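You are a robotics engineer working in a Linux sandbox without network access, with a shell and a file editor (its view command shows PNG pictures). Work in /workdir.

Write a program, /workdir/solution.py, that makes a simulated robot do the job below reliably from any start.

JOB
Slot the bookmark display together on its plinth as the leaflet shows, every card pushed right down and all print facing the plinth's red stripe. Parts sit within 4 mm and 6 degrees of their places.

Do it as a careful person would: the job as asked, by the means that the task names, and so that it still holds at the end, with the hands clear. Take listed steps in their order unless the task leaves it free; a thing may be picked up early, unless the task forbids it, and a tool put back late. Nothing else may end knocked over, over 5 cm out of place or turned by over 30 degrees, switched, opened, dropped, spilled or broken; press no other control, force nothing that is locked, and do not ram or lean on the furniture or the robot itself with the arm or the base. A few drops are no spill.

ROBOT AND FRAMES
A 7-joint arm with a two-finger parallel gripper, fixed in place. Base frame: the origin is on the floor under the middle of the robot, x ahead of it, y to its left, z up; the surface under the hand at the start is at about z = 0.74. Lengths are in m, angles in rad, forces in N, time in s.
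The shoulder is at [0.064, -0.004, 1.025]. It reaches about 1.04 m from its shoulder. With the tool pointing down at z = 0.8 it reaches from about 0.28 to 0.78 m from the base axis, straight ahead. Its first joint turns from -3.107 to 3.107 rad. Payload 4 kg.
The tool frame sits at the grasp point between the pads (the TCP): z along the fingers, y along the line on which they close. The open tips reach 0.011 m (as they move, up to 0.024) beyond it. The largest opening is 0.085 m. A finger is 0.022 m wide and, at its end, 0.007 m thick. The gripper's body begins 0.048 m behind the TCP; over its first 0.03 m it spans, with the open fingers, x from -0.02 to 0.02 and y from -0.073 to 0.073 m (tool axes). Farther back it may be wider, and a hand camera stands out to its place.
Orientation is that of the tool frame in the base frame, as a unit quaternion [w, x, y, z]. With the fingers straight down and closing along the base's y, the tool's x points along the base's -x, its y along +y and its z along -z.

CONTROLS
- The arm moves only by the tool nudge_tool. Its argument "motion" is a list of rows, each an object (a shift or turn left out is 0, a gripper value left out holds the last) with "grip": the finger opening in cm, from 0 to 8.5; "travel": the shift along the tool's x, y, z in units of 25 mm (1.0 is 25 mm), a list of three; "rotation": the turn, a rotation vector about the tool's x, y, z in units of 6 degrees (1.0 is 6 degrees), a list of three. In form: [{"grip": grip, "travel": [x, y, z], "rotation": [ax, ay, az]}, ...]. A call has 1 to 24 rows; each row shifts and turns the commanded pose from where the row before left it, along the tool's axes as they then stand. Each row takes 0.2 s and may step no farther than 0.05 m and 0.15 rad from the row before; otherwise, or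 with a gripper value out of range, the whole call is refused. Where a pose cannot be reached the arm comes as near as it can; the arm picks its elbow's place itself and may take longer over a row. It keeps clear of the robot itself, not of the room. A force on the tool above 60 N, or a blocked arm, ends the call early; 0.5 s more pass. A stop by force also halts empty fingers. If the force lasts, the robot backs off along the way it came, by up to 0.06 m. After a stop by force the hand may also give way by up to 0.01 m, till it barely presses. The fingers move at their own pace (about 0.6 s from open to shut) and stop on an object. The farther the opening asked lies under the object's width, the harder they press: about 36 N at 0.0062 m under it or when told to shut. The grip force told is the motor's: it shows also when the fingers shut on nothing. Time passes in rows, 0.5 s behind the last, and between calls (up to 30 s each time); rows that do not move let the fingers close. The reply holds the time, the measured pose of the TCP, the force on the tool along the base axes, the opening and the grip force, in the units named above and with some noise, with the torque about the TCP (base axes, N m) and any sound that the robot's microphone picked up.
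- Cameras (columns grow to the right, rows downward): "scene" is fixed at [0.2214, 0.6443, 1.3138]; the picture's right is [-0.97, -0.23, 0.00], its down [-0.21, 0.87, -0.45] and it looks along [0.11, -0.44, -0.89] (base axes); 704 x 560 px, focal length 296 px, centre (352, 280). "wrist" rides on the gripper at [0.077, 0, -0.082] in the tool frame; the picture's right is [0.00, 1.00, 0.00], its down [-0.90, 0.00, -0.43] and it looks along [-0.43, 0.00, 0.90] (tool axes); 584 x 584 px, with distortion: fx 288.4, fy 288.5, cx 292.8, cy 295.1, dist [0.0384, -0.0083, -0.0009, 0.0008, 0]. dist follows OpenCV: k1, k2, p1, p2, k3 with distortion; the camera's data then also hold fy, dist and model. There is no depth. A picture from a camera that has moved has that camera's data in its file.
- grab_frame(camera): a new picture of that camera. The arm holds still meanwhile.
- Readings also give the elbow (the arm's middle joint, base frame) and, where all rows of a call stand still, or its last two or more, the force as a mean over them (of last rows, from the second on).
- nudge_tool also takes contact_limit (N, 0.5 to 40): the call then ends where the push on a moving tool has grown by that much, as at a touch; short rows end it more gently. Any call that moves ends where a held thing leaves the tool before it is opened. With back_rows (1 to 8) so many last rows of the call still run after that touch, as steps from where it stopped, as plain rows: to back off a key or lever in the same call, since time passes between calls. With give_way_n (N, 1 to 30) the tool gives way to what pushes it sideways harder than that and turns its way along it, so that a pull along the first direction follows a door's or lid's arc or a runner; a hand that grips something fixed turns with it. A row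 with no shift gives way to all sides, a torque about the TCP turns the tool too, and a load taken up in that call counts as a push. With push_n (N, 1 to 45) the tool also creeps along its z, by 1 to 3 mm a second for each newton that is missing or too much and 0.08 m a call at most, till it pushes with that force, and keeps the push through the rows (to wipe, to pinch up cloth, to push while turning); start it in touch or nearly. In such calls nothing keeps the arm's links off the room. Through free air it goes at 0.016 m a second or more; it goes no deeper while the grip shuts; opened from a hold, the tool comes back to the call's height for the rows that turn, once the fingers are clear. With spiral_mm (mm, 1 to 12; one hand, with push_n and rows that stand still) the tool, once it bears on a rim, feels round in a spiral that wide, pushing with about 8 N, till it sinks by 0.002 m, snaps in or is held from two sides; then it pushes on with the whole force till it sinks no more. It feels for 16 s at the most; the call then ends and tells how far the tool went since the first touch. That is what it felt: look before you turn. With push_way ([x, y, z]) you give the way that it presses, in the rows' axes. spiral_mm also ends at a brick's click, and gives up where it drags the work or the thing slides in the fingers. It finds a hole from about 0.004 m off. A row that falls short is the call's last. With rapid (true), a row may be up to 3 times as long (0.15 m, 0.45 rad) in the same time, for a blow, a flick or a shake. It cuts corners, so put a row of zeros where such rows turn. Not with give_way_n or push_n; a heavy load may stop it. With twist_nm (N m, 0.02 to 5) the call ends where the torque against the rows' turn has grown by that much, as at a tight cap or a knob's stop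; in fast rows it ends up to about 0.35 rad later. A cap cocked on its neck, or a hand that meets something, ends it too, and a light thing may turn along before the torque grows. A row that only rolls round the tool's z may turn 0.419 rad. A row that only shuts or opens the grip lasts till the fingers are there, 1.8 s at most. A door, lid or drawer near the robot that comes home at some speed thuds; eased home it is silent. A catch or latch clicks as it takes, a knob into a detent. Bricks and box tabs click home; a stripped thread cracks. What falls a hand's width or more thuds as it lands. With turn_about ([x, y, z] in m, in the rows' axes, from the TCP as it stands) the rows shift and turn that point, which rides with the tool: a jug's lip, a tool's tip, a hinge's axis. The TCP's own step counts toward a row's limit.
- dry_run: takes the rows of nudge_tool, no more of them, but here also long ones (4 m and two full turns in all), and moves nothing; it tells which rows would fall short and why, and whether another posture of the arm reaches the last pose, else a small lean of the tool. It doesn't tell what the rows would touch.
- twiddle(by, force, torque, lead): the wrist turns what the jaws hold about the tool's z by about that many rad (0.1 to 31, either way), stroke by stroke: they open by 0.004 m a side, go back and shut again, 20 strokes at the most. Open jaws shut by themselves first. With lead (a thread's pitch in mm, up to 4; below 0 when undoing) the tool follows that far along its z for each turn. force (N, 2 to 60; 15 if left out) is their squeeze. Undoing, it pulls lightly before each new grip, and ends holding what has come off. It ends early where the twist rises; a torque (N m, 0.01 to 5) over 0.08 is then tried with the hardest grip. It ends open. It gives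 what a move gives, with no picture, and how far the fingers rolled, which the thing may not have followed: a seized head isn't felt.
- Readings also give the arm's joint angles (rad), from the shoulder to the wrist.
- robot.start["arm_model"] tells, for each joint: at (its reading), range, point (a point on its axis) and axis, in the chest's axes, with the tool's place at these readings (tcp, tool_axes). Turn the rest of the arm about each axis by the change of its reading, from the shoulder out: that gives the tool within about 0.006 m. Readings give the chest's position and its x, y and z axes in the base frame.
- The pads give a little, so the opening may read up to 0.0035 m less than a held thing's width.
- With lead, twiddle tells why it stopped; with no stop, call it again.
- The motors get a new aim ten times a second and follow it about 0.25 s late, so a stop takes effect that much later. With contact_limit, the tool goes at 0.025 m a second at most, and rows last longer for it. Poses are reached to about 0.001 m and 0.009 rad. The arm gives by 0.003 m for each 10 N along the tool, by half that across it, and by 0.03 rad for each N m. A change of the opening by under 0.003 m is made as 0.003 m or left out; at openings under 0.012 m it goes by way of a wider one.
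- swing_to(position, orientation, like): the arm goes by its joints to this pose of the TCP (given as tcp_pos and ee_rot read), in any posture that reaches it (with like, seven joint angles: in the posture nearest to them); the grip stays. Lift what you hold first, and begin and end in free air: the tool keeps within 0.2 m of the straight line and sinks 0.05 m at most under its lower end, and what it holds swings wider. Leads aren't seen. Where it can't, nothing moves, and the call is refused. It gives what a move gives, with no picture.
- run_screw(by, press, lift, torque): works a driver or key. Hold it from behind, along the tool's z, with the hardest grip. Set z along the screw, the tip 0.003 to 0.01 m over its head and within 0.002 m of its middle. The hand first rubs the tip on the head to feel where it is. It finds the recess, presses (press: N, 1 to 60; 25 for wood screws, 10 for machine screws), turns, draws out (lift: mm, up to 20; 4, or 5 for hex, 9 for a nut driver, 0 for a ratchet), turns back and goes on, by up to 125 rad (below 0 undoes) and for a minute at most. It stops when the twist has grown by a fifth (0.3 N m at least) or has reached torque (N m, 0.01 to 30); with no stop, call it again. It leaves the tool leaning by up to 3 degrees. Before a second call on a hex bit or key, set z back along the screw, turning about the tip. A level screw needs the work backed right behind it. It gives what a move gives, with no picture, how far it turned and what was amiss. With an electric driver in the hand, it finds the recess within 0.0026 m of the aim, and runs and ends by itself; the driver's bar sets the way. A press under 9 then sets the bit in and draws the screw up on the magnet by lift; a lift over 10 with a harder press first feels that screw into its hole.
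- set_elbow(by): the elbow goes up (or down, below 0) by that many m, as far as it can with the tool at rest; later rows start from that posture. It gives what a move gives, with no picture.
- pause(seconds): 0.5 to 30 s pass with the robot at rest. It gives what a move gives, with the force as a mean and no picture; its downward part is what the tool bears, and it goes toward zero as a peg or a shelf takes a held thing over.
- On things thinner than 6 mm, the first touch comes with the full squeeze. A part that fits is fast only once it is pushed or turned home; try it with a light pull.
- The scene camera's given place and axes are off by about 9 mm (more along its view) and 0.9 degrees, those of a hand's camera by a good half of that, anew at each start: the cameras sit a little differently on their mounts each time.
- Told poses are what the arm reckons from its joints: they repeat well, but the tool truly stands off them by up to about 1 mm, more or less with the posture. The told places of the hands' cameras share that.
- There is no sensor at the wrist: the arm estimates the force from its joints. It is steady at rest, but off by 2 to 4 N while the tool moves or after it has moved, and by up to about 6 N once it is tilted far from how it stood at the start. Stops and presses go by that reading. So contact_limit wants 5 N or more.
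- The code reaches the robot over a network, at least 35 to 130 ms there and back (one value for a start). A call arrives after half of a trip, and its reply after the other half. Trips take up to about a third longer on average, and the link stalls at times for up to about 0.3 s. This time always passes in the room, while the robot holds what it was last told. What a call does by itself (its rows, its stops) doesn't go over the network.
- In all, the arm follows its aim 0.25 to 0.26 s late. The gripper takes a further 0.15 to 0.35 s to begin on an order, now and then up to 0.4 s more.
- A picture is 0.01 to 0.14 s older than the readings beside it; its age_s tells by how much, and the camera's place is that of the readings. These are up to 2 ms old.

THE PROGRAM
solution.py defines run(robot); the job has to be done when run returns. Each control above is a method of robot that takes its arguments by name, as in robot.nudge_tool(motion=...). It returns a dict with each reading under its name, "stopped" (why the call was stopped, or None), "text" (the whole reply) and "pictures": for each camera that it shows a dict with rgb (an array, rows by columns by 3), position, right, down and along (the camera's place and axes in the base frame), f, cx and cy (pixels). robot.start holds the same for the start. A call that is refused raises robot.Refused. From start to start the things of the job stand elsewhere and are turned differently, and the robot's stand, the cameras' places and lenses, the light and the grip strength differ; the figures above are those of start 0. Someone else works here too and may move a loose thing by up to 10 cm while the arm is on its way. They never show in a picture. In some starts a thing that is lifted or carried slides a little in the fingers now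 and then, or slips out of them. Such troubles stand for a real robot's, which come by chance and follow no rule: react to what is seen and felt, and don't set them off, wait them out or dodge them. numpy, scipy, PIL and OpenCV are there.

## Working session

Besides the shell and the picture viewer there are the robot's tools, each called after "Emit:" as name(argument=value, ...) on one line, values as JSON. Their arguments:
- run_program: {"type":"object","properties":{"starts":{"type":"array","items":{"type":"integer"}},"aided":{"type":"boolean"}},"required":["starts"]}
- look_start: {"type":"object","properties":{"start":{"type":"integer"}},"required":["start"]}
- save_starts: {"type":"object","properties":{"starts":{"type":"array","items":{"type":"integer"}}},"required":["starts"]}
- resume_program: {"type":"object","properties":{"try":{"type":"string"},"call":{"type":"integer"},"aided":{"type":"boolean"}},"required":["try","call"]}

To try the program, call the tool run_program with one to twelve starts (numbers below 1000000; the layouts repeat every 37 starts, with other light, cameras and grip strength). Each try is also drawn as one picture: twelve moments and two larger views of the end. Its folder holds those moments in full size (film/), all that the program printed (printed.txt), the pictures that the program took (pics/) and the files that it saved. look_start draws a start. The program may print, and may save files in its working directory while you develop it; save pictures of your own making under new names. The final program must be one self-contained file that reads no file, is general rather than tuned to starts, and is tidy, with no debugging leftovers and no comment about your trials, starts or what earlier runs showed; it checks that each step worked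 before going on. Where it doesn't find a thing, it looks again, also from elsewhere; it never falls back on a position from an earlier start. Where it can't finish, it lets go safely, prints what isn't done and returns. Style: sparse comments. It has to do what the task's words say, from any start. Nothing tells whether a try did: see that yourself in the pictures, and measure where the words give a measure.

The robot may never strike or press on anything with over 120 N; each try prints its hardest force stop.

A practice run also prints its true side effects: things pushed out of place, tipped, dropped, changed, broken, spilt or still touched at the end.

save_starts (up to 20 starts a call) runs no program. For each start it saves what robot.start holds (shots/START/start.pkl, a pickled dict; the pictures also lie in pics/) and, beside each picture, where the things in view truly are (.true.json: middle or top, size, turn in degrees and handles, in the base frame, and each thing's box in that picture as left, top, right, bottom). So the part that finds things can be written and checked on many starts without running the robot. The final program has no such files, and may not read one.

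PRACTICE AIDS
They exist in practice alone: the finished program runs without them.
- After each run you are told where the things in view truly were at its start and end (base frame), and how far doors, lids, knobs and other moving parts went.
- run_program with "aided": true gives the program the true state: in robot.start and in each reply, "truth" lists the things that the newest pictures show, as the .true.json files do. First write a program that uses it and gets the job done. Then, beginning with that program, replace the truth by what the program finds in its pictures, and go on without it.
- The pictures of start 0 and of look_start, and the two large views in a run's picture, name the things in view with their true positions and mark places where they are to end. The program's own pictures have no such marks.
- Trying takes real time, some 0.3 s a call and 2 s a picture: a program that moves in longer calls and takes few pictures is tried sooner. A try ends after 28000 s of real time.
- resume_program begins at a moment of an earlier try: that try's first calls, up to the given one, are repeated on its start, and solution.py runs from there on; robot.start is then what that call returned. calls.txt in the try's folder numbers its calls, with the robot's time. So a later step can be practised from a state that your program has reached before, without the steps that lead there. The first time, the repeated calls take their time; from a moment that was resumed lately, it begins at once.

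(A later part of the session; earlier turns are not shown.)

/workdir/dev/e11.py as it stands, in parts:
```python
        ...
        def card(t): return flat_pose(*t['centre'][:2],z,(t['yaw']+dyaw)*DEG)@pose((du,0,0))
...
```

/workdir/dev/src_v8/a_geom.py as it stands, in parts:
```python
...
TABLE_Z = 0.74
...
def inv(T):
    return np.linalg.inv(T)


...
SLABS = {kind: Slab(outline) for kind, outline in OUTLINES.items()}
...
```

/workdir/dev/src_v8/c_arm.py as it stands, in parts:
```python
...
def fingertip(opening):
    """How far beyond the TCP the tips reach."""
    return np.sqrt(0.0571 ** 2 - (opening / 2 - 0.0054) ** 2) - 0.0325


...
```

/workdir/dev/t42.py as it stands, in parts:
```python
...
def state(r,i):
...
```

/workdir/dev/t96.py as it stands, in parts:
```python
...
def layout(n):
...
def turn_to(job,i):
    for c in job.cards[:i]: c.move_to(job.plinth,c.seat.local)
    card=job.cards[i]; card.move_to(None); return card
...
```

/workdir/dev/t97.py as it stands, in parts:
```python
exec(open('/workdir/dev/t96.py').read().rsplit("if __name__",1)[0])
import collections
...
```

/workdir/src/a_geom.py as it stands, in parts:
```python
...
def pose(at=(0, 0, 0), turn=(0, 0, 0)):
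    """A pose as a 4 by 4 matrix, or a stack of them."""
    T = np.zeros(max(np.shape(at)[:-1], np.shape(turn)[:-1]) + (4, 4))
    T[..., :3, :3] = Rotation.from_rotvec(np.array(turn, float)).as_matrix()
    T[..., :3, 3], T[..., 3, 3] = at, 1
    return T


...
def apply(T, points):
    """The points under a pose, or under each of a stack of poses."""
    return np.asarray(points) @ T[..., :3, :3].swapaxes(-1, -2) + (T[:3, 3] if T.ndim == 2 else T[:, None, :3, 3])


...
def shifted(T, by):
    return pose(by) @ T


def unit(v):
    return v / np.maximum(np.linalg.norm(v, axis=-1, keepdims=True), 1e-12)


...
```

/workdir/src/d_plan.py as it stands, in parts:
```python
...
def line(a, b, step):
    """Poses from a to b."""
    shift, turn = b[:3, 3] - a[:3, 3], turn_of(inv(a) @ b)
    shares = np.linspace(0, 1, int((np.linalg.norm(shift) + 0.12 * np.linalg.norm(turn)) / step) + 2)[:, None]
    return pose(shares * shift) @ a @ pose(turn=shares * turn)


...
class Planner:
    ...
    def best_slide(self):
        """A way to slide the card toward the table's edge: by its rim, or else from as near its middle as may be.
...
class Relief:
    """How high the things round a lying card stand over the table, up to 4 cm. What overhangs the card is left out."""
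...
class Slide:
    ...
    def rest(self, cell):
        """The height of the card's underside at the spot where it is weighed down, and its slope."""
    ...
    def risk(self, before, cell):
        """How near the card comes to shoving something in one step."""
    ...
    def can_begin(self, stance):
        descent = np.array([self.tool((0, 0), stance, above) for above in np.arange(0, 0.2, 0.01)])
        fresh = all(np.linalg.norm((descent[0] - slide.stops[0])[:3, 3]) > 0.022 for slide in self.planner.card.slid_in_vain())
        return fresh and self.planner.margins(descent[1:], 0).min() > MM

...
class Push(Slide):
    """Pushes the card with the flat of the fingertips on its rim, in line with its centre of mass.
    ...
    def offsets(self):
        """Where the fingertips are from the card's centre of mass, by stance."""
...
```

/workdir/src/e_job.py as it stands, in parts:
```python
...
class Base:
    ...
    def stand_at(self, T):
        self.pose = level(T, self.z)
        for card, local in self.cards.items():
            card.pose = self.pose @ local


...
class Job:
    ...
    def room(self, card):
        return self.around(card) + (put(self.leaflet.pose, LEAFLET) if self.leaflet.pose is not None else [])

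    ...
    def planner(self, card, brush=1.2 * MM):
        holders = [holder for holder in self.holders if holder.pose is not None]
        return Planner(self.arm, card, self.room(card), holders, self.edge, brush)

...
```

```bash
cd /workdir && sed -n 300,570p src/e_job.py
```

```text
        return self.follow(base, [view], [(card.kind, view.tool @ hold.card)])

    def carry(self, card, hold):
        """Takes the card over its seat on the plinth. False if the plinth can't be found."""
        seat = card.seat
        clear = top_of(self.around(card)) + 0.025 - card.corners[:, 2].min()
        for _ in range(4):
            high = self.over(seat, hold, max(clear - seat.pose[2, 3], seat.entry + 0.03), 0.02)
            if not self.arm.travel(high, high[2, 3]):
                self.still_held()
                self.arm.swing(self.arm.raised(self.arm.aim, high[2, 3]))
                continue
            if self.sight(card, hold, self.plinth):
                return True
            seen = self.spot_plinth(self.scene())
            if seen is not None:
                self.plinth.stand_at(seen)
        return False

    def lined_up(self, hold, seat, aside):
        """The tool's pose that has the card over the seat, at the height that it has now."""
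        T = self.over(seat, hold, seat.entry, aside)
        return shifted(T, (0, 0, self.arm.tool[2, 3] - T[2, 3]))

    def press(self, hold, seat, aside):
        """Pushes the card down; where it catches, feels round for the slots. False if it is seen to stay out.

        A card that can't be made out in the fingers has to be judged from the side, once it is let go."""
        arm = self.arm
        for feel in (False, True, False):
            if feel:
                arm.move(shifted(self.lined_up(hold, seat, aside), (0, 0, 2 * MM)), contact_limit=seat.force)
                arm.feel_down(seat.force, 2.5)
            else:
                arm.move(self.over(seat, hold, -0.009, aside), contact_limit=seat.force, step=0.006)
            self.watch(hold)
            if seat.gap(arm.tool @ hold.card) < seat.play:
                return True
        return hold.match < 0.52

    def wiggle(self, hold, seat, aside):
        """Lowers the card; where it lands on a rail, sways it ever wider till it finds the groove."""
        arm, groove = self.arm, seat.base.pose @ pose((0, seat.local[1, 3], 0))
        for sway in np.array([0, 4, 6.5, 8, 8.5]) * MM:
            if sway:
                landed = self.lined_up(hold, seat, aside)
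                stops = (groove @ flat_pose(0, sway * np.sin(4 * phase), 0, 2 * DEG * np.sin(3 * phase)) @ inv(groove) @ landed
                         for phase in np.arange(1, 25) * np.pi / 12)
                arm.move(*stops, push_n=3, push_way=(-landed[2, :3]).tolist())
                arm.aim = arm.tool
            arm.move(self.over(seat, hold, -0.02, aside), contact_limit=seat.force, step=0.005)
            self.still_held()
            gap = seat.gap(arm.tool @ hold.card)
            if gap < seat.play:
                return True
            seat.entry, seat.play = max(seat.entry, gap - 0.005), max(seat.play, gap - 0.013)
        return False

    def insert(self, card, hold, seat):
        """Slots the card in and lets go of it. False if it won't go in."""
        for again, aside in enumerate(np.array([0, 0, 0.8, -0.8, 1.6, -1.6]) * MM):
            self.arm.move(self.over(seat, hold, seat.entry + 0.01), contact_limit=12)
            if not self.sight(card, hold, seat.base) and seat is card.seat:
                self.carry(card, hold)
                continue
            if again:
                self.arm.aim = self.arm.tool
            self.arm.move(self.over(seat, hold, seat.entry + 0.005, aside), contact_limit=12)
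            if (self.press if seat is card.seat else self.wiggle)(hold, seat, aside):
                self.release()
                card.move_to(seat.base, seat.local)
                return True
        return False

    def seated(self, card):
        """Whether the card is seen right down in its seat, with its print toward the stripe."""
        view = self.close_look(card)
        self.follow(self.plinth, [view])
        others = self.around(card)
        fit = Fit([view], card.parts, card.seat.pose, (0, 0, 0.012, 0, 0.06, 0),
                  (1 * MM, 0.5 * MM, 0.02, 0.01, 0.1, 0.01), others)
        if not fit.good(0.5) or card.seat.gap(fit.pose) > 2.5 * MM:
            return False
        face = apply(fit.pose, SLABS[card.kind].face(4 * MM))
        face = face[view.sees(face, others)]
        return not card.printed or sample(likeness(view, card.kind), view.project(face)).mean() > 0.08

    def fetch(self, card):
        """Takes the card from its groove to its seat on the plinth, or else back to a groove."""
        if not self.locate(card):
            return card.move_to(None)
        hold = self.grab(card)
        if hold is None or not self.lift(hold):
            return
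        card.move_to(None)
        if not (self.carry(card, hold) and self.insert(card, hold, card.seat)):
            self.stand(card, hold)

    def planner(self, card, brush=1.2 * MM):
        holders = [holder for holder in self.holders if holder.pose is not None]
        return Planner(self.arm, card, self.room(card), holders, self.edge, brush)

    def stand(self, card, hold):
        """Stands the held card in a groove, or failing that sets it down where it is."""
        arm, height = self.arm, top_of(self.around(card)) + 0.19
        seats = islice(self.planner(card).good_seats(hold.card), 3)
        seat = next((seat for seat, _ in seats if arm.go(self.over(seat, hold, 0.06), height)), None)
        if seat and self.insert(card, hold, seat):
            if seat.local[2, 2] < 0.99:
                card.stances.append(card.pose)
                card.move_to(None)
            return
        self.still_held()
        card.pose = self.set_down() @ hold.card

    def set_down(self):
        """Lowers what is held till it touches and lets go. Gives the tool's pose at the touch."""
        arm = self.arm
        arm.move(shifted(arm.aim, (0, 0, TABLE_Z - arm.aim[2, 3])), contact_limit=6)
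        touch = arm.tool
        self.release()
        return touch

    def look_round(self, point):
        """Slanting views of a point from three sides."""
        arm, views = self.arm, []
        point = np.r_[point[:2] * min(1, 0.7 / np.linalg.norm(point[:2])), point[2]]
        for heading in (100, 0, -100):
            T = pointing_down(point, arm.azimuth(point) + heading * DEG, -20 * DEG) @ pose((-0.015, 0, 0))
            arm.go(T @ pose((0, 0, (HIGH - T[2, 3]) / T[2, 2])), HIGH)
            views.append(arm.look())
        return views

    def seek(self, card):
        """Finds a loose card, and notes it if it stands in a groove or in its seat."""
        centre = card.middle
        views = self.look_round(centre)
        wide = self.wide_views()
        self.take_stock(views + wide)
        room, planner = self.room(card), self.planner(card)
        standing = [holder.pose @ groove @ pose((along, 0, 0)) @ rest for holder, groove in planner.grooves
                    for rest, _ in planner.rests for along in np.arange(-12, 13) * 6 * MM]
        for scatter, share in ((0.1, 0.72), (0.02, 0.65), (0.2, 0.65), (0.02, 0.55)):
            guesses = [card.pose, card.seat.pose, *standing]
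            fit = max((Fit(views + wide, card.parts, T, (4 * MM,) * 3 + (0.03,) * 3, (0.01,) * 3 + (0.1,) * 3, room)
                       for T in hunt(views + wide, card.kind, room, centre, scatter, guesses)),
                      key=lambda fit: (fit.share - 0.45) * fit.count)
            card.pose = fit.pose
            if fit.good(share, 700) and np.linalg.norm((card.middle - centre)[:2]) < 0.08:
                break
            centre = card.middle
            views = self.look_round(centre)
        else:
            raise Unfinished(f"the {card.name} fell and was not found")
        for base in (self.plinth, *self.holders):
            if base.pose is not None and np.linalg.norm(base.pose[:3, 3] - card.middle) < 0.15:
                self.follow(base, views + wide, [(card.kind, card.pose)])
        if card.is_at(card.seat.pose):
            card.move_to(self.plinth, card.seat.local)
        for holder, groove in planner.grooves:
            local = shifted(groove, ((inv(holder.pose) @ card.pose)[0, 3], 0, -card.corners[:, 2].min()))
            if card.is_at(holder.pose @ local) and planner.can_fetch(holder.pose @ local):
                card.move_to(holder, local)

    def drag(self, card, stops, manner):
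        """Moves the fingertips on. False if the card isn't seen to follow."""
        before = self.arm.tool
        moved = self.arm.move(*stops, step=0.004, **manner)
        expected = shifted(card.pose, apply(self.arm.tool - before, (0, 0, fingertip(0))))
        fit = Fit([self.arm.look()], card.parts, expected, (0.004, 0.012, 0.004, 0.15, 0.04, 0.1),
                  (0.004,) * 3 + (0.05,) * 3, self.room(card))
        card.pose = fit.pose
        return moved and fit.good(0.5, 20)

    def slide(self, card, slide):
        """Slides a card that lies flat toward the table's edge, and part way over it."""
        arm, manner = self.arm, slide.manner
        card.slides.append(slide)
        arm.grip(0)
        if arm.go(shifted(slide.start, (0, 0, 0.02)), top_of(self.around(card)) + 0.1):
            arm.move(slide.start, slide.stops[0], contact_limit=6, step=0.004)
            for first in range(1, len(slide.stops), 3):
                if not self.drag(card, slide.stops[first:first + 3], manner):
                    break
            arm.aim = arm.tool
            arm.move(shifted(arm.aim, (slide.start - slide.stops[0])[:3, 3] + (0, 0, 0.03)))
        arm.grip(OPEN)

    def rescue(self, card):
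        """Picks up a loose card and stands it in a groove."""
        arm = self.arm
        grasp = self.planner(card).best_grasp()
        if grasp is None and (slide := self.planner(card).best_slide()):
            return self.slide(card, slide)
        grasp = grasp or self.planner(card, 6 * MM).best_grasp()
        if grasp is None:
            raise Unfinished(f"the {card.name} lies where the fingers can't get round it")
        planned = card.pose
        card.tried.append(planned @ grasp.approach)
        arm.grip(grasp.opening)
        if not arm.go(planned @ grasp.approach @ BACK_OFF, top_of(self.around(card)) + 0.15):
            card.tried += card.tried[-1:] * MAX_TRIES
            return
        fit = Fit([arm.look()], card.parts, planned, (0,) * 6, (0.5 * MM,) * 3 + (0.005,) * 3, self.room(card))
        if fit.good(0.5):
            card.pose = fit.pose
        T = card.pose @ grasp.approach
        arm.move(T @ pose((0, 0, -0.03)), contact_limit=8) and arm.move(T, contact_limit=8, step=0.003)
        if np.linalg.norm(arm.tool[:3, 3] - T[:3, 3]) > 4 * MM:
            arm.move(T @ BACK_OFF)
            return
        arm.grip(0)
        tipping, out = (card.pose @ inv(planned) @ stop for stop in grasp.lift)
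        arm.move(*tipping)
        arm.grip(0)
        self.still_held()
        if arm.reading["opening"] > 0.007 or not arm.move(out, contact_limit=12):
            self.still_held()
            arm.move(*tipping[::-1], T)
            arm.grip(grasp.opening)
            arm.move(T @ BACK_OFF)
            return
        self.stand(card, Pinch(grasp.held))

    def place(self, card):
        for _ in range(16):
            try:
                if card.base is None:
                    self.seek(card)
                if card.base is None:
                    self.rescue(card)
                if card.base in self.holders:
                    self.fetch(card)
                if card.base is self.plinth:
                    if self.seated(card):
                        return
                    card.move_to(None)
            except Dropped:
                if card.base is None:
                    card.pose = shifted(card.pose, (self.arm.emptied_at - card.middle) * (1, 1, 0))
                card.move_to(None)
                self.release()
        raise Unfinished(f"the {card.name} could not be slotted in")

    def stand_clear(self):
        if 0.002 < self.arm.reading["opening"] < 0.007:
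            self.set_down()
        self.arm.move(self.arm.raised(self.arm.aim, HIGH), contact_limit=12)


def run(robot):
    job = Job(robot)
    to_do = list(job.cards)
    try:
        job.arm.grip(OPEN)
        job.survey()
        while to_do:
            job.place(to_do[0])
            del to_do[0]
    except (Unfinished, robot.Refused) as why:
        print(f"Not done: {why}. Still to slot in: {', '.join(card.name for card in to_do)}.")
        job.stand_clear()
```

```bash
cd /workdir && cat mk; cat dev/t96.py; echo ------; cat dev/t70.py; echo ------; cat dev/t93.py; echo -----; cat dev/t51.py; echo -----; cat dev/res9.py; echo ----; cat dev/res8.py; echo ---; cat dev/inject.py; ls dev | tr '\n' ' '
```

```text
#!/bin/bash
cd /workdir; cat src/*.py dev/dbg.py "$@" > solution.py
import glob,json,pickle,sys,time,os
exec(''.join(open(f).read() for f in sorted(glob.glob(os.environ.get('SRC','/workdir/src')+'/*.py'))))
class Fake:
    def __init__(s,n): s.start=pickle.load(open(f'/workdir/shots/{n}/start.pkl','rb'))
def layout(n):
    job=Job(Fake(n)); things=[]
    for f in glob.glob(f'/workdir/shots/{n}/pics/*.true.json'):
        d=json.load(open(f)); things+=d if isinstance(d,list) else d['things']
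    def at(name): return np.unique([t['centre'] for t in things if t['name'].startswith(name)],axis=0)
    sides,div=at('side card'),at('divider')
    y,h=at('yellow'),at('header')
    if len(sides)<2 or not len(div) or not len(y) or not len(h): return None
    c=sides.mean(0); a=unit(sides[1]-sides[0]); x=np.cross(a,(0,0,1)); x*=-np.sign(x@(div[0]-c))
    job.holders[0].stand_at(flat_pose(*c,np.arctan2(x[1],x[0])))
    x=np.cross(unit((h[0]-y[0])*(1,1,0)),(0,0,1)); job.holders[1].stand_at(flat_pose(*(h[0]+y[0])/2,np.arctan2(x[1],x[0])))
    p=[t for t in things if t['name']=='display plinth'][0]; job.plinth.stand_at(flat_pose(*p['centre'],p['yaw']*DEG))
    job.edge=flat_pose(0,0,TABLE_Z,job.arm.azimuth(p['centre'])-np.pi/2)
    return job
def turn_to(job,i):
    for c in job.cards[:i]: c.move_to(job.plinth,c.seat.local)
    card=job.cards[i]; card.move_to(None); return card
if __name__=='__main__':
    print([n for n in range(37) if layout(n) is None])
    for k in ('side','divider','yellow','orange','red','header'):
        print(k,[(round(np.degrees(a)),round(np.degrees(turn_of(T)[1]))) for T,a in rests_of(SLABS[k])])
    job=layout(25); card=turn_to(job,1); H=job.holders[0]; print(H.pose[:3,3],np.degrees(yaw_of(H.pose)))
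------
exec(open('/workdir/dev/t42.py').read().split("if __name__")[0])
def at_plan(r,i):
    job,card,S=state(r,i); s=S[i]
    job.edge=s['edge']
    for b,T in zip((job.plinth,*job.holders,job.leaflet),s['state']): b.stand_at(T)
    card.move_to(None); card.pose=s['last']
    return job,card
if __name__=='__main__':
    job,card=at_plan('070_start8',54)
    P=job.planner(card)
    print([ (h.free_grooves(), [c.name for c in h.cards]) for h in job.holders])
    from collections import Counter
    why=Counter(); t0=time.time()
    for g in P.grasps():
        up=[(s,c) for s,c in P.seats(g.held) if s.local[2,2]>.99]
        if not up: why['no upright']+=1; continue
        if not P.open_to_above(card.pose@g.approach,g.opening,card.pose): why['approach']+=1; continue
        if not P.lift(g): why['lift']+=1; continue
        for s,c in up:
            T=s.pose@inv(g.held); later=s.pose@pointing_down(card.grip,0)
            r=(P.margins(line(T, shifted(T, (0, 0, 0.2)), 0.01), OPEN).min()*1000,P.margins(later, OPEN)*1000,P.open_to_above(T, OPEN, s.pose),job.arm.can_reach(s.above(.06)@inv(g.held)))
            if abs(g.approach[1,2])<.01: print(f'{g.cost:.1f} {c:.1f}',g.approach[:3,3]*1000,job.holders.index(s.base),s.local[1,3],np.round(r,1))
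        why['seat']+=1
    print(why,time.time()-t0)
------
exec(open("/workdir/dev/t60.py").read().rsplit("if __name__",1)[0])
import collections
def stuck(r):
    S=shots(r); i=[i for i,s in enumerate(S) if s.get('last') is not None][-1]
    job,card,S=state(r,i); job.edge=S[i]['edge']
    for b,T in zip((job.plinth,*job.holders,job.leaflet),S[i]['state']):
        if T is not None: b.stand_at(T)
    card.pose=S[i]['last']
    if job.holders[0].pose is None:
        vs=[view(s) for s in S[12:19]]; h=job.holders[0]
        for yaw in (45,-135):
            h.stand_at(flat_pose(.286,.539,0,yaw*DEG))
            f=fit_standing(vs,h.parts,h.pose,0.008,[(card.kind,card.pose)]+job.around(but=h)); print(yaw,f.share)
            if f.good(.5): h.stand_at(f.pose); break
    return job,card
if __name__=='__main__':
    job,card=stuck('099_start88'); P=job.planner(card); H=inv(job.holders[0].pose)
    print('slope',np.linalg.norm(card.pose[:2,1]),'hull in holder',(apply(H@card.pose,P.slab.hull)*1000).round().tolist())
    print('edge',(apply(inv(job.edge),card.middle)*1000).round(), 'holder yaw vs edge',np.degrees(yaw_of(inv(job.edge)@job.holders[0].pose)))
    G=P.grasps(); C=collections.Counter(); arm=job.arm
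    for g in G:
        T=card.pose@g.approach; back=T@BACK_OFF; top=shifted(back,(0,0,.2))
        if P.margins(line(T,back,5*MM),g.opening,card.pose).min()<=.5*MM: k='in'
        elif P.margins(line(back,top,.01),g.opening,card.pose).min()<=4*MM: k='above'
        elif not arm.can_reach(T): k='reach'
        elif not arm.can_reach(back): k='reach back'
        elif np.abs(arm.posture(top)-arm.posture(T)).max()>=2.2: k='flip'
        elif not P.lift(g): k='lift'
        elif not list(islice(P.good_seats(g.held),1)): k='seat'
        else: k='ok'
        C[k,tuple(((H@T)[:3,2]*2).round()/2+0.)]+=1
    for k,v in sorted(C.items()): print(k[0],list(map(float,k[1])),v)
-----
exec(open('/workdir/dev/t42.py').read().split("if __name__")[0])
import os
def lost(r):
    """The job with the card as the last seek found it."""
    S=shots(r); job,card,S=state(r,len(S)-1)
    W=[view(s) for s in S if s['tag'].startswith('crossview')][:2]
    job.edge=table_edge(W,job.arm.azimuth(job.plinth.pose[:3,3]))
    vs=[view(s) for s in S if 'look_round' in s['tag']][-3:]+[view(s) for s in S if 'wide_views' in s['tag']][-4:]
    f=f'/tmp/lost_{r}.pkl'
    if not os.path.exists(f):
        job.take_stock(vs); room=job.room(card)
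        fit=max((Fit(vs,card.parts,T,(4*MM,)*3+(0.03,)*3,(0.01,)*3+(0.1,)*3,room) for T in hunt(vs,card.kind,room,card.middle,0.08,[card.pose])),key=lambda f:(f.share-.45)*f.count)
        pickle.dump((fit.pose,[b.pose for b in (job.plinth,*job.holders,job.leaflet)]),open(f,'wb'))
    card.pose,B=pickle.load(open(f,'rb'))
    for b,T in zip((job.plinth,*job.holders,job.leaflet),B): b.stand_at(T)
    return job,card
def draw(job,card,way,title):
    im=np.full((420,640,3),255,np.uint8); E=inv(job.edge)
    def px(p): q=apply(E,p); return np.int32(np.c_[320+q[:,0]*620,360-q[:,1]*620])
    cv2.line(im,(0,360),(640,360),(0,0,0))
    for k,T in job.room(card):
        if k in SLABS:
            p=np.vstack([SLABS[k].hull+(0,s*SLABS[k].half,0) for s in(-1,1)]); cv2.polylines(im,[cv2.convexHull(px(apply(T,p)))],True,(90,90,90))
    cv2.polylines(im,[px(apply(card.pose,card.corners))],True,(0,0,255))
    if way:
        tips=np.array([apply(T,(0,0,fingertip(0))) for T in way]); cv2.polylines(im,[px(tips)],False,(255,0,0),2)
        cv2.polylines(im,[px(apply(card.pose,card.corners)+tips[-1]-tips[0])],True,(0,160,0))
    cv2.putText(im,title,(5,410),0,0.6,(0,0,0),2); return im
if __name__=='__main__':
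    ims=[]
    for r in sys.argv[1:]:
        job,card=lost(r); t0=time.time(); way=Slide(job.planner(card)).way(); t1=time.time()-t0
        ims.append(draw(job,card,way,r)); print(r,card.name,way and len(way),f'{t1:.0f}s',way and max(np.degrees(np.arccos(-T[2,2])) for T in way))
        if way:
            n=card.pose[:3,1]*np.sign(card.pose[2,1]); w=apply(card.pose,SLABS[card.kind].weight)
            card.pose=pose(np.r_[apply(way[-1],(0,0,fingertip(0)))[:2],0.742],np.cross(n,(0,0,1)))@shifted(card.pose,-w)
            t0=time.time(); g=job.planner(card).best_grasp()
            print('   grasp',g and (round(g.cost,1),np.degrees(np.arcsin(g.approach[1,2])).round(),job.arm.posture(card.pose@g.approach)),f'{time.time()-t0:.0f}s')
    show(ims,2)
-----

def prepare(robot, n=2, at=(0.35, 0.6)):
    first = pickle.load(open(f'/workdir/shots/{n}/start.pkl', 'rb'))
    for k in ('arm_model', 'chest position'): robot.start.setdefault(k, first[k])
    job = Job(robot); card = job.cards[0]; card.move_to(None); LAST['card'] = card.name
    card.pose = flat_pose(*at, 0.757, 1.2)
    job.survey(); return job, card
def show(job, tag):
    r = job.arm.reading; job.arm.look()
    print(tag, r['tcp_pos'], r['wrist_force'], [(t['name'][:4], t['centre']) for t in LAST['truth'] if t['name'] == 'display plinth' or t['name'] == 'side card' and t['centre'][2] < .78])
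----

def run(robot):
    job = boot(robot, '107_start36', 36); card = job.cards[1]; card.move_to(None)
    card.pose = shifted(card.pose, (job.plinth.pose[:3, 3] - card.middle) * (1, 1, 0))
    try: job.place(card); print('placed')
    except Unfinished as why: print('Not done:', why)
    finally: pickle.dump(SHOTS, open('shots.pkl', 'wb'))
---

# practice only: opens the fingers once, at a random point of one carry
_init0 = Job.__init__
def init_inject(self, robot):
    _init0(self, robot)
    rng = np.random.default_rng(int(np.asarray(robot.start['pictures']['scene']['rgb'], np.int64).sum()) + SALT)
    state = dict(card=self.cards[rng.choice(CHOICE)].name, rows=int(rng.integers(0, 3) if rng.random() < 0.45 else rng.integers(3, 24)))
    nudge = robot.nudge_tool
    def wrapped(**kw):
        names = []
        f = sys._getframe(1)
        while f: names.append(f.f_code.co_name); f = f.f_back
        if state['card'] == LAST.get('card') and state['rows'] is not None and 'travel' in names and 'carry' in names:
            rows = kw['motion']
            if len(rows) < 24: state['rows'] = min(state['rows'], len(rows) - 1)
            if state['rows'] < len(rows):
                i, state['rows'] = state['rows'], None
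                i = min(i, 18)
                nudge(motion=rows[:i] + [dict(rows[i], grip=1.2)] + rows[i + 1:i + 4] + [{}] * 2)
                r = dict(nudge(motion=[{'grip': 0}]))
                r['stopped'] = 'the held thing left the tool'
                return r
            state['rows'] -= len(rows)
        return nudge(**kw)
    robot.nudge_tool = wrapped
Job.__init__ = init_inject
_place = Job.place
def place_once(self, card):
    _place(self, card)
    if 'drop' in LAST: raise Unfinished('(test ends here) recovered')
Job.place = place_once
base.py cal0.py cases.json chk_outline.py dbg.py dbg_v1.py e1.py e10.py e11.py e2.py e20.py e21.py e22.py e3.py e4.py e5.py e6.py e7.py e8.py e9.py ed.py film.py final_054.py final_094.py final_098.py final_104.py final_111.py fr.py from.json hunt_lines.py inject.py k1.py lay.py lim.py log.py meas.py modes.txt off.py ov.py res.py res2.py res3.py res4.py res5.py res6.py res7.py res8.py res9.py sc.py sh2.py sl.py sl2.py sl3.py sl4.py src_v1 src_v2 src_v3 src_v4 src_v5 src_v6 src_v7 src_v8 stands.json t100.py t20.py t21.py t22.py t24.py t30.py t31.py t40.py t41.py t42.py t43.py t50.py t51.py t60.py t61.py t70.py t71.py t72.py t80.py t81.py t82.py t90.py t91.py t92.py t93.py t94.py t95.py t96.py t97.py t98.py t99.py trk.py true30.pkl vis0.py xlib.py 
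```

```bash
cd /workdir && cat dev/dbg.py; echo -----; cat dev/xlib.py; echo ----; cat dev/res5.py; echo; sed -n 1,40p dev/t42.py; cat dev/cases.json | head -30
```

```text
import pickle, sys
np.set_printoptions(precision=1, suppress=True, linewidth=200)
SHOTS = []
Arm.force = property(lambda self: np.array(self.reading['wrist_force']))
LAST = {}
LOG = open('log.txt', 'w')
def log(*a, **k): print(*a, file=LOG, flush=True, **k)
def both(*a): print(*a); log(*a)
def p6(T): return np.r_[T[:3, 3] * 1000, turn_of(T) / DEG]
_feel = Arm.feel_down
def feel(self, *a): print('  feel', LAST['card']); return _feel(self, *a)
Arm.feel_down = feel
def callers():
    f, out = sys._getframe(2), []
    while f:
        if isinstance(f.f_locals.get('self'), Job) and not f.f_code.co_name.startswith('<') and f.f_code.co_name != 'g': out.append(f.f_code.co_name)
        f = f.f_back
    return out
def keep(view, arm, tag):
    job = LAST['job']
    SHOTS.append(dict(rgb=cv2.imencode('.png', view.rgb.astype(np.uint8))[1], told=view.told, tool=view.tool, opening=view.opening, mount=view.mount, tag=tag,
        focal=view.focal, centre=view.centre, dist=view.dist, time=arm.reading['time'], aim=arm.aim, truth=LAST.get('truth'), card=LAST.get('card'),
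        plinth=job.plinth.pose, cards=[(c.kind, c.pose, c.base is job.plinth) for c in job.cards], holders=[h.pose for h in job.holders],
        leaflet=job.leaflet.pose, edge=job.edge, last=None, bases=[(None, None) if c.base is None else ((job.plinth, *job.holders).index(c.base), c.base.cards[c]) for c in job.cards]))
    log(f'[{len(SHOTS) - 1}] {tag} t={arm.reading["time"]} call={LAST["calls"]}')
_look = Arm.look
def look(self):
    view = _look(self); keep(view, self, '<'.join(callers()[:3])); return view
Arm.look = look
_scene = Job.scene
def scene(self):
    view = _scene(self); keep(view, self.arm, 'scene'); return view
Job.scene = scene
def truth_off(kind, T):
    """True middle in the estimated frame (mm), true tilt, yaw error."""
    ts = [t for t in LAST.get('truth') or [] if t['name'].startswith('display' if kind == 'plinth' else kind)]
    if not ts or kind == 'groove' or T is None: return ''
    mid = np.array([0, 0, -0.006]) if kind == 'plinth' else np.insert((SLABS[kind].outline.min(0) + SLABS[kind].outline.max(0)) / 2, 1, 0)
    t = min(ts, key=lambda t: np.linalg.norm(t['centre'] - apply(T, mid)))
    yaw = wrap((t['yaw'] + (90 if kind in ('side', 'divider') else 0)) * DEG - yaw_of(T)) / DEG
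    return f"true{(apply(inv(T), t['centre']) - mid) * 1000} yaw {yaw:.1f} tilt {np.degrees(np.arccos(min(T[2, 2], 1))):.0f}/{t.get('tilt', 0)}"
_fit = Fit.__init__
def fit(self, views, parts, guess, *a, **k):
    _fit(self, views, parts, guess, *a, **k)
    log('    fit', parts[0][0], len(parts), f'{self.share:.2f} {self.count}', p6(inv(guess) @ self.pose), truth_off(parts[0][0], self.pose @ parts[0][1]))
Fit.__init__ = fit
_upd = Hold.update
def upd(self, view):
    _upd(self, view)
    log(f'    hold {self.match:.2f} ', self.slide / (MM, MM, MM, DEG), truth_off(LAST['card'].split()[0], view.tool @ self.card))
Hold.update = upd
_cal = calibrate
def calibrate(*a):
    r = _cal(*a); log('    cal', p6(r[0]), f'{r[2]:.2f}', truth_off('plinth', r[1])); return r
def traced(name, short=False):
    f = getattr(Job, name)
    def g(self, *a, **k):
        if name == 'place': LAST['card'] = a[0].name; log('=====', a[0].name)
        try: r = f(self, *a, **k)
        except Dropped:
            log(f'  {name} DROPPED')
            if name == 'still_held': LAST['drop'] = self.arm.tool; both('DROP', LAST['card'], callers()[:3], 't', self.arm.reading['time'], self.arm.reading['tcp_pos'], 'call', LAST['calls'])
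            raise
        if name != 'still_held':
            log(f'  {name} ->', r if isinstance(r, (bool, np.bool_, type(None))) else 'ok')
            if short and (r is None or (isinstance(r, (bool, np.bool_)) and not r)): print('  no', name, LAST['card'], 'call', LAST['calls'])
        return r
    setattr(Job, name, g)
for n in ('place', 'still_held', 'take_stock', 'fetch'): traced(n)
for n in ('grab', 'lift', 'press', 'wiggle', 'sight', 'seated', 'carry', 'locate', 'insert'): traced(n, True)
_gap = Seat.gap
def gap(self, T):
    r = _gap(self, T); log(f'    gap {r * 1000:.1f} F', LAST['job'].arm.force); return r
Seat.gap = gap
import time as _time
def announced(name):
    f = getattr(Job, name)
    def g(self, card, *a):
        t0, c0 = self.arm.reading['time'], LAST['calls']
        log('--', name)
        try: return f(self, card, *a)
        finally: (log if name in ('rescue','seek') else both)(f'  {name} {card.name} calls {c0}-{LAST["calls"]} {self.arm.reading["time"] - t0:.0f}s', 'base', None if card.base is None else (self.plinth, *self.holders).index(card.base), truth_off(card.kind, card.pose) if name == 'seek' else '')
    setattr(Job, name, g)
for n in ('seek', 'rescue', 'stand', 'slide'):
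    if hasattr(Job, n): announced(n)
_bg = Planner.best_grasp
def bg(self, *a):
    t0 = _time.time(); g = _bg(self, *a); SHOTS and SHOTS[-1].update(last=self.card.pose, state=([b.pose for b in (LAST['job'].plinth, *LAST['job'].holders, LAST['job'].leaflet)]))
    if g is None: both(f'  plan none {_time.time() - t0:.0f}s')
    else: both(f'  plan cost {g.cost:.1f} open {g.opening} pitch {np.degrees(np.arcsin(g.approach[1,2])):.0f} at', g.approach[:3,3]*1000, f'{_time.time() - t0:.0f}s')
    return g
Planner.best_grasp = bg
_job = Job.__init__
def job_init(self, robot):
    LAST['job'] = self; LAST['calls'] = 0
    for name in ('nudge_tool', 'swing_to', 'pause', 'set_elbow', 'grab_frame', 'dry_run'):
        def wrapper(_f=getattr(robot, name), _n=name, **kw):
            LAST['calls'] += 1
            try: r = _f(**kw)
            except robot.Refused as e:
                log('  refused', _n, callers()[:2], str(e)[:40] if _n == 'swing_to' else str(e)[:200]); log(kw); LAST['calls'] -= 1; raise
            if _n == 'swing_to': log('    swing like', np.round(kw['like'], 2).tolist(), 'got', np.round(r['joint angles'], 2).tolist())
            if _n == 'grab_frame': LAST['truth'] = r.get('truth')
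            elif _n != 'dry_run' and (r['stopped'] or 'out of reach' in r['text']):
                log('   ', _n, len(kw.get('motion', [])), kw.get('contact_limit'), 'tcp', r['tcp_pos'], 'F', r['wrist_force'], 'o', r['opening'], 'STOP', str(r['stopped'])[:90], [l for l in r['text'].split('\n') if 'reach' in l or 'joint angles' in l] if 'out of reach' in r['text'] else '')
                if 'out of reach' in r['text'] or (r['stopped'] and not kw.get('contact_limit') and 'left the tool' not in r['stopped'] and not kw.get('push_n')): print('  stop', callers()[:3], str(r['stopped'])[:60], 'call', LAST['calls'])
            return r
        setattr(robot, name, wrapper)
    _job(self, robot)
Job.__init__ = job_init
_run = run
def run(robot):
    try:
        _run(robot)
    finally:
        pickle.dump(SHOTS, open('shots.pkl', 'wb'))
        print('t', LAST['job'].arm.reading['time'], 'calls', LAST['calls'])
-----


import pickle
def boot(robot, run, start, call=10 ** 9):
    """A Job in the state of a stored shot."""
    first = pickle.load(open(f'/workdir/shots/{start % 37}/start.pkl', 'rb'))
    for key in ('arm_model', 'chest position'): robot.start.setdefault(key, first[key])
    if 'tcp_pos' not in robot.start: robot.start.update(robot.pause(seconds=0.5))
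    job = Job(robot)
    s = pickle.load(open(f'/workdir/runs/{run}/shots.pkl', 'rb'))
    s = [x for x in s if x['tool'] is not None and x['time'] <= robot.start['time'] + 0.5][-1]
    job.arm.mount = s['mount']
    job.plinth.stand_at(s['plinth'])
    for h, T in zip(job.holders, s['holders']): h.stand_at(T)
    if s.get('leaflet') is not None: job.leaflet.stand_at(s['leaflet'])
    for i, (c, (k, T, placed)) in enumerate(zip(job.cards, s['cards'])):
        if 'bases' in s:
            b, local = s['bases'][i]
            c.move_to(None if b is None else (job.plinth, *job.holders)[b], local)
        elif placed: c.move_to(job.plinth, c.seat.local)
        c.pose = T
    LAST['card'] = s['card']
    def view(x):
        T = x['told']
        v = View(dict(rgb=cv2.imdecode(x['rgb'], 1), f=x['focal'][0], fy=x['focal'][1], cx=x['centre'][0], cy=x['centre'][1], dist=x['dist'], position=T[:3, 3], right=T[:3, 0], down=T[:3, 1], along=T[:3, 2]), inv(T) @ x['tool'], x['opening'])
        v.mount = s['mount']; return v
    S = pickle.load(open(f'/workdir/runs/{run}/shots.pkl', 'rb'))
    job.edge = table_edge([view(x) for x in S if x['tag'].startswith('crossview')][:2], job.arm.azimuth(job.plinth.pose[:3, 3]))
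    return job
def truth(job, kind):
    job.arm.look()
    ts = [t for t in LAST['truth'] if t['name'].startswith(kind)]
    log("   ", kind, [(t['centre'], t['yaw'], t.get('tilt')) for t in ts], 'tcp', job.arm.reading['tcp_pos'], 'F', job.arm.reading['wrist_force'])
    return ts[0] if ts else None
----

def run(robot):
    r = '101_start22'; job = boot(robot, r, 22); card = job.cards[1]; card.move_to(None)
    card.pose = [s['last'] for s in pickle.load(open(f'/workdir/runs/{r}/shots.pkl', 'rb')) if s.get('last') is not None][0]
    try: job.place(card); print('placed')
    except Unfinished as why: print('Not done:', why)
    finally: pickle.dump(SHOTS, open('shots.pkl', 'wb'))

exec(open('/workdir/dev/off.py').read())
class R: pass
def state(r,i):
    S=shots(r); s=S[i]
    robot=R(); robot.start=pickle.load(open(f"/workdir/shots/{int(r.split('start')[1])%37}/start.pkl",'rb'))
    job=Job(robot); job.arm.mount=s['mount']; job.plinth.stand_at(s['plinth'])
    for h,T in zip(job.holders,s['holders']): T is None or h.stand_at(T)
    if s['leaflet'] is not None: job.leaflet.stand_at(s['leaflet'])
    for c,(k,T,_),(b,local) in zip(job.cards,s['cards'],s['bases']):
        c.move_to(None if b is None else (job.plinth,*job.holders)[b],local); c.pose=T
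    return job,[c for c in job.cards if c.name==s['card']][0],S
if __name__=='__main__':
    r=sys.argv[1]; S=shots(r); idx=[i for i,s in enumerate(S) if s['tag'].startswith('rescue')]; print(idx)
    job,card,S=state(r,idx[1]); P=job.planner(card)
    for h in job.holders:
        for a in h.free_grooves():
            for f in (0,np.pi):
                S0=h.pose@flat_pose(0,a,0,f); print(a,f,[round(P.margins(S0@pointing_down(card.grip,hd),OPEN)*1000,1) for hd in (0,np.pi)])
    show([label(bgr(view(S[i])),i) for i in (idx[0]-1,idx[0],idx[1]-2,idx[1],idx[1]+1,idx[2]-2)],3,0.75)
{"049_start0": 38, "049_start8": 85, "052_start2": 138, "052_start5": 208, "052_start13": 182, "052_start10": 110, "049_start21": 81, "054_start53": 41}
```

```bash
cd /workdir && cat > dev/t101.py <<'EOF'
exec(open('/workdir/dev/t96.py').read().split("if __name__")[0])
def draw(job,card,slides,title):
    im=np.full((420,640,3),255,np.uint8); E=inv(job.edge)
    def px(p): q=apply(E,p); return np.int32(np.c_[320+q[:,0]*620,360-q[:,1]*620])
    cv2.line(im,(0,360),(640,360),(0,0,0))
    for k,T in job.room(card):
        if k in SLABS:
            p=np.vstack([SLABS[k].hull+(0,s*SLABS[k].half,0) for s in(-1,1)]); cv2.polylines(im,[cv2.convexHull(px(apply(T,p)))],True,(90,90,90))
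    for s in slides:
        cv2.polylines(im,[px(apply(s.lying,card.corners))],True,(0,0,255))
        tips=np.array([apply(T,(0,0,fingertip(0))) for T in s.stops]); cv2.polylines(im,[px(tips)],False,(255,0,0),2)
    cv2.polylines(im,[px(apply(card.pose,card.corners))],True,(0,160,0))
    cv2.putText(im,title,(5,410),0,0.6,(0,0,0),2); return im
def chain(job,card):
    out=[]; ts=[]
    for _ in range(6):
        t0=time.time(); s=job.planner(card).best_slide(); ts.append(round(time.time()-t0))
        if not s: break
        out.append(s)
        d=apply(s.stops[-1]-s.stops[0],(0,0,fingertip(0))); cell=tuple(np.round(np.linalg.lstsq(s.step,d*(1,1,0),rcond=None)[0]).astype(int))
        h,sl=s.rest(cell); n=card.pose[:3,1]*np.sign(card.pose[2,1]); spot=s.spot.copy(); spot[2]=(card.pose[:3,3]-np.r_[spot[:2],0])@n/n[2]
        card.pose=pose(s.spot+s.step@cell+(0,0,h+.002),np.cross(n,unit(np.r_[-sl,1])))@shifted(card.pose,-spot)
        if cell[1]==s.rows: break
    return out,ts
def grid(ims,cols,name='/workdir/v/m.png'):
    ims=ims+[np.zeros_like(ims[0])]*(-len(ims)%cols)
    cv2.imwrite(name,np.vstack([np.hstack(ims[i:i+cols]) for i in range(0,len(ims),cols)]))
if __name__=='__main__':
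    job=layout(2); card=turn_to(job,0)
    card.pose,B,job.edge,_=pickle.load(open('/workdir/runs/112_start113/state.pkl','rb'))
    for b,T in zip((job.plinth,*job.holders,job.leaflet),B):
        if T is not None: b.stand_at(T)
    out,ts=chain(job,card); print([(type(s).__name__,len(s.stops)) for s in out],ts)
    grid([draw(job,card,out,'113')],1)
EOF
python3 dev/t101.py
```

```text
[('Hook', 5), ('Slide', 50)] [14, 3]
```

```bash
cd /workdir && cat > /tmp/a.py <<'EOF'
exec(open('/workdir/dev/t101.py').read().rsplit("if __name__",1)[0])
np.set_printoptions(precision=1,suppress=True)
job=layout(2); card=turn_to(job,0)
card.pose,B,job.edge,_=pickle.load(open('/workdir/runs/112_start113/state.pkl','rb'))
for b,T in zip((job.plinth,*job.holders,job.leaflet),B):
    if T is not None: b.stand_at(T)
P=job.planner(card); R=Relief(P)
print('hull z',(apply(inv(job.edge)@card.pose,P.slab.hull))*1000)
for brush in (0,0.011):
    t0=time.time(); s=Push(P,R,P.slab.weight,brush); print(time.time()-t0, s.stops and len(s.stops))
    print(s.rest((0,0))[0]*1000,s.rest((0,0))[1]*100)
    for st,o in s.offsets.items():
        h,sl=s.rest((0,0))
        print(st[-1],np.degrees(st[0]).round(),o*1000,s.can_begin(st),'tip',(s.tips((0,0),st)[2]-TABLE_Z)*1000,'card',(h+o[:2]@sl)*1000,'risk',s.risk((0,0),st[-1]),'room',s.room((0,0),st))
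EOF
python3 /tmp/a.py
```

```text
hull z [[ -84.3  345.    15.2]
 [ -84.8  326.5   16.4]
 [-143.2  250.3   16.3]
 [-162.2  243.5   15. ]
 [-253.6  313.7    1.6]
 [-232.6  323.     2.9]
 [-211.8  332.3    4.2]
 [-142.6  363.1    8.5]
 [-120.5  372.9    9.9]]
0.07212948799133301 None
9.147036222818729 [  1.7 -11.2]
(-1, 1) 98.0 [82.1  1.8  0. ] True tip 13.399999588727951 card 10.317804690797516 risk 20 room 0.011633587118424469
(0, -1) 155.0 [-42.9 -52.7   0. ] True tip 13.399999588727951 card 14.335403994508818 risk 2 room 0.011399999588727928
(0, -1) -25.0 [-42.9 -52.7   0. ] True tip 13.399999588727951 card 14.335403994508818 risk 2 room 0.011399999588727928
(1, -1) 98.0 [-60.7  -1.2  -0. ] True tip 25.39999969303608 card 8.26024115639255 risk 2 room 0.018343657087508836
(1, 1) -21.0 [ 3.  53.7 -0. ] True tip 1.39999995008111 card 3.178261375131379 risk inf room 0.012399999950081095
(1, 1) 159.0 [ 3.  53.7 -0. ] True tip 1.39999995008111 card 3.178261375131379 risk inf room 0.012399999950081095
0.08392047882080078 None
8.555536880387226 [  1.9 -14. ]
(-1, 1) 98.0 [82.1  1.8  0. ] True tip 13.399999588727951 card 9.859520676853894 risk 20 room 0.011633587118424469
(0, -1) 155.0 [-42.9 -52.7   0. ] True tip 13.399999588727951 card 15.1225331273998 risk 2 room 0.011399999588727928
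(0, -1) -25.0 [-42.9 -52.7   0. ] True tip 13.399999588727951 card 15.1225331273998 risk 2 room 0.011399999588727928
(1, -1) 98.0 [-60.7  -1.2  -0. ] True tip 25.39999969303608 card 7.565024115331516 risk 2 room 0.018343657087508836
(1, 1) -21.0 [ 3.  53.7 -0. ] True tip 1.39999995008111 card 1.0907242678529918 risk inf room 0.012399999950081095
(1, 1) 159.0 [ 3.  53.7 -0. ] True tip 1.39999995008111 card 1.0907242678529918 risk inf room 0.012399999950081095
```

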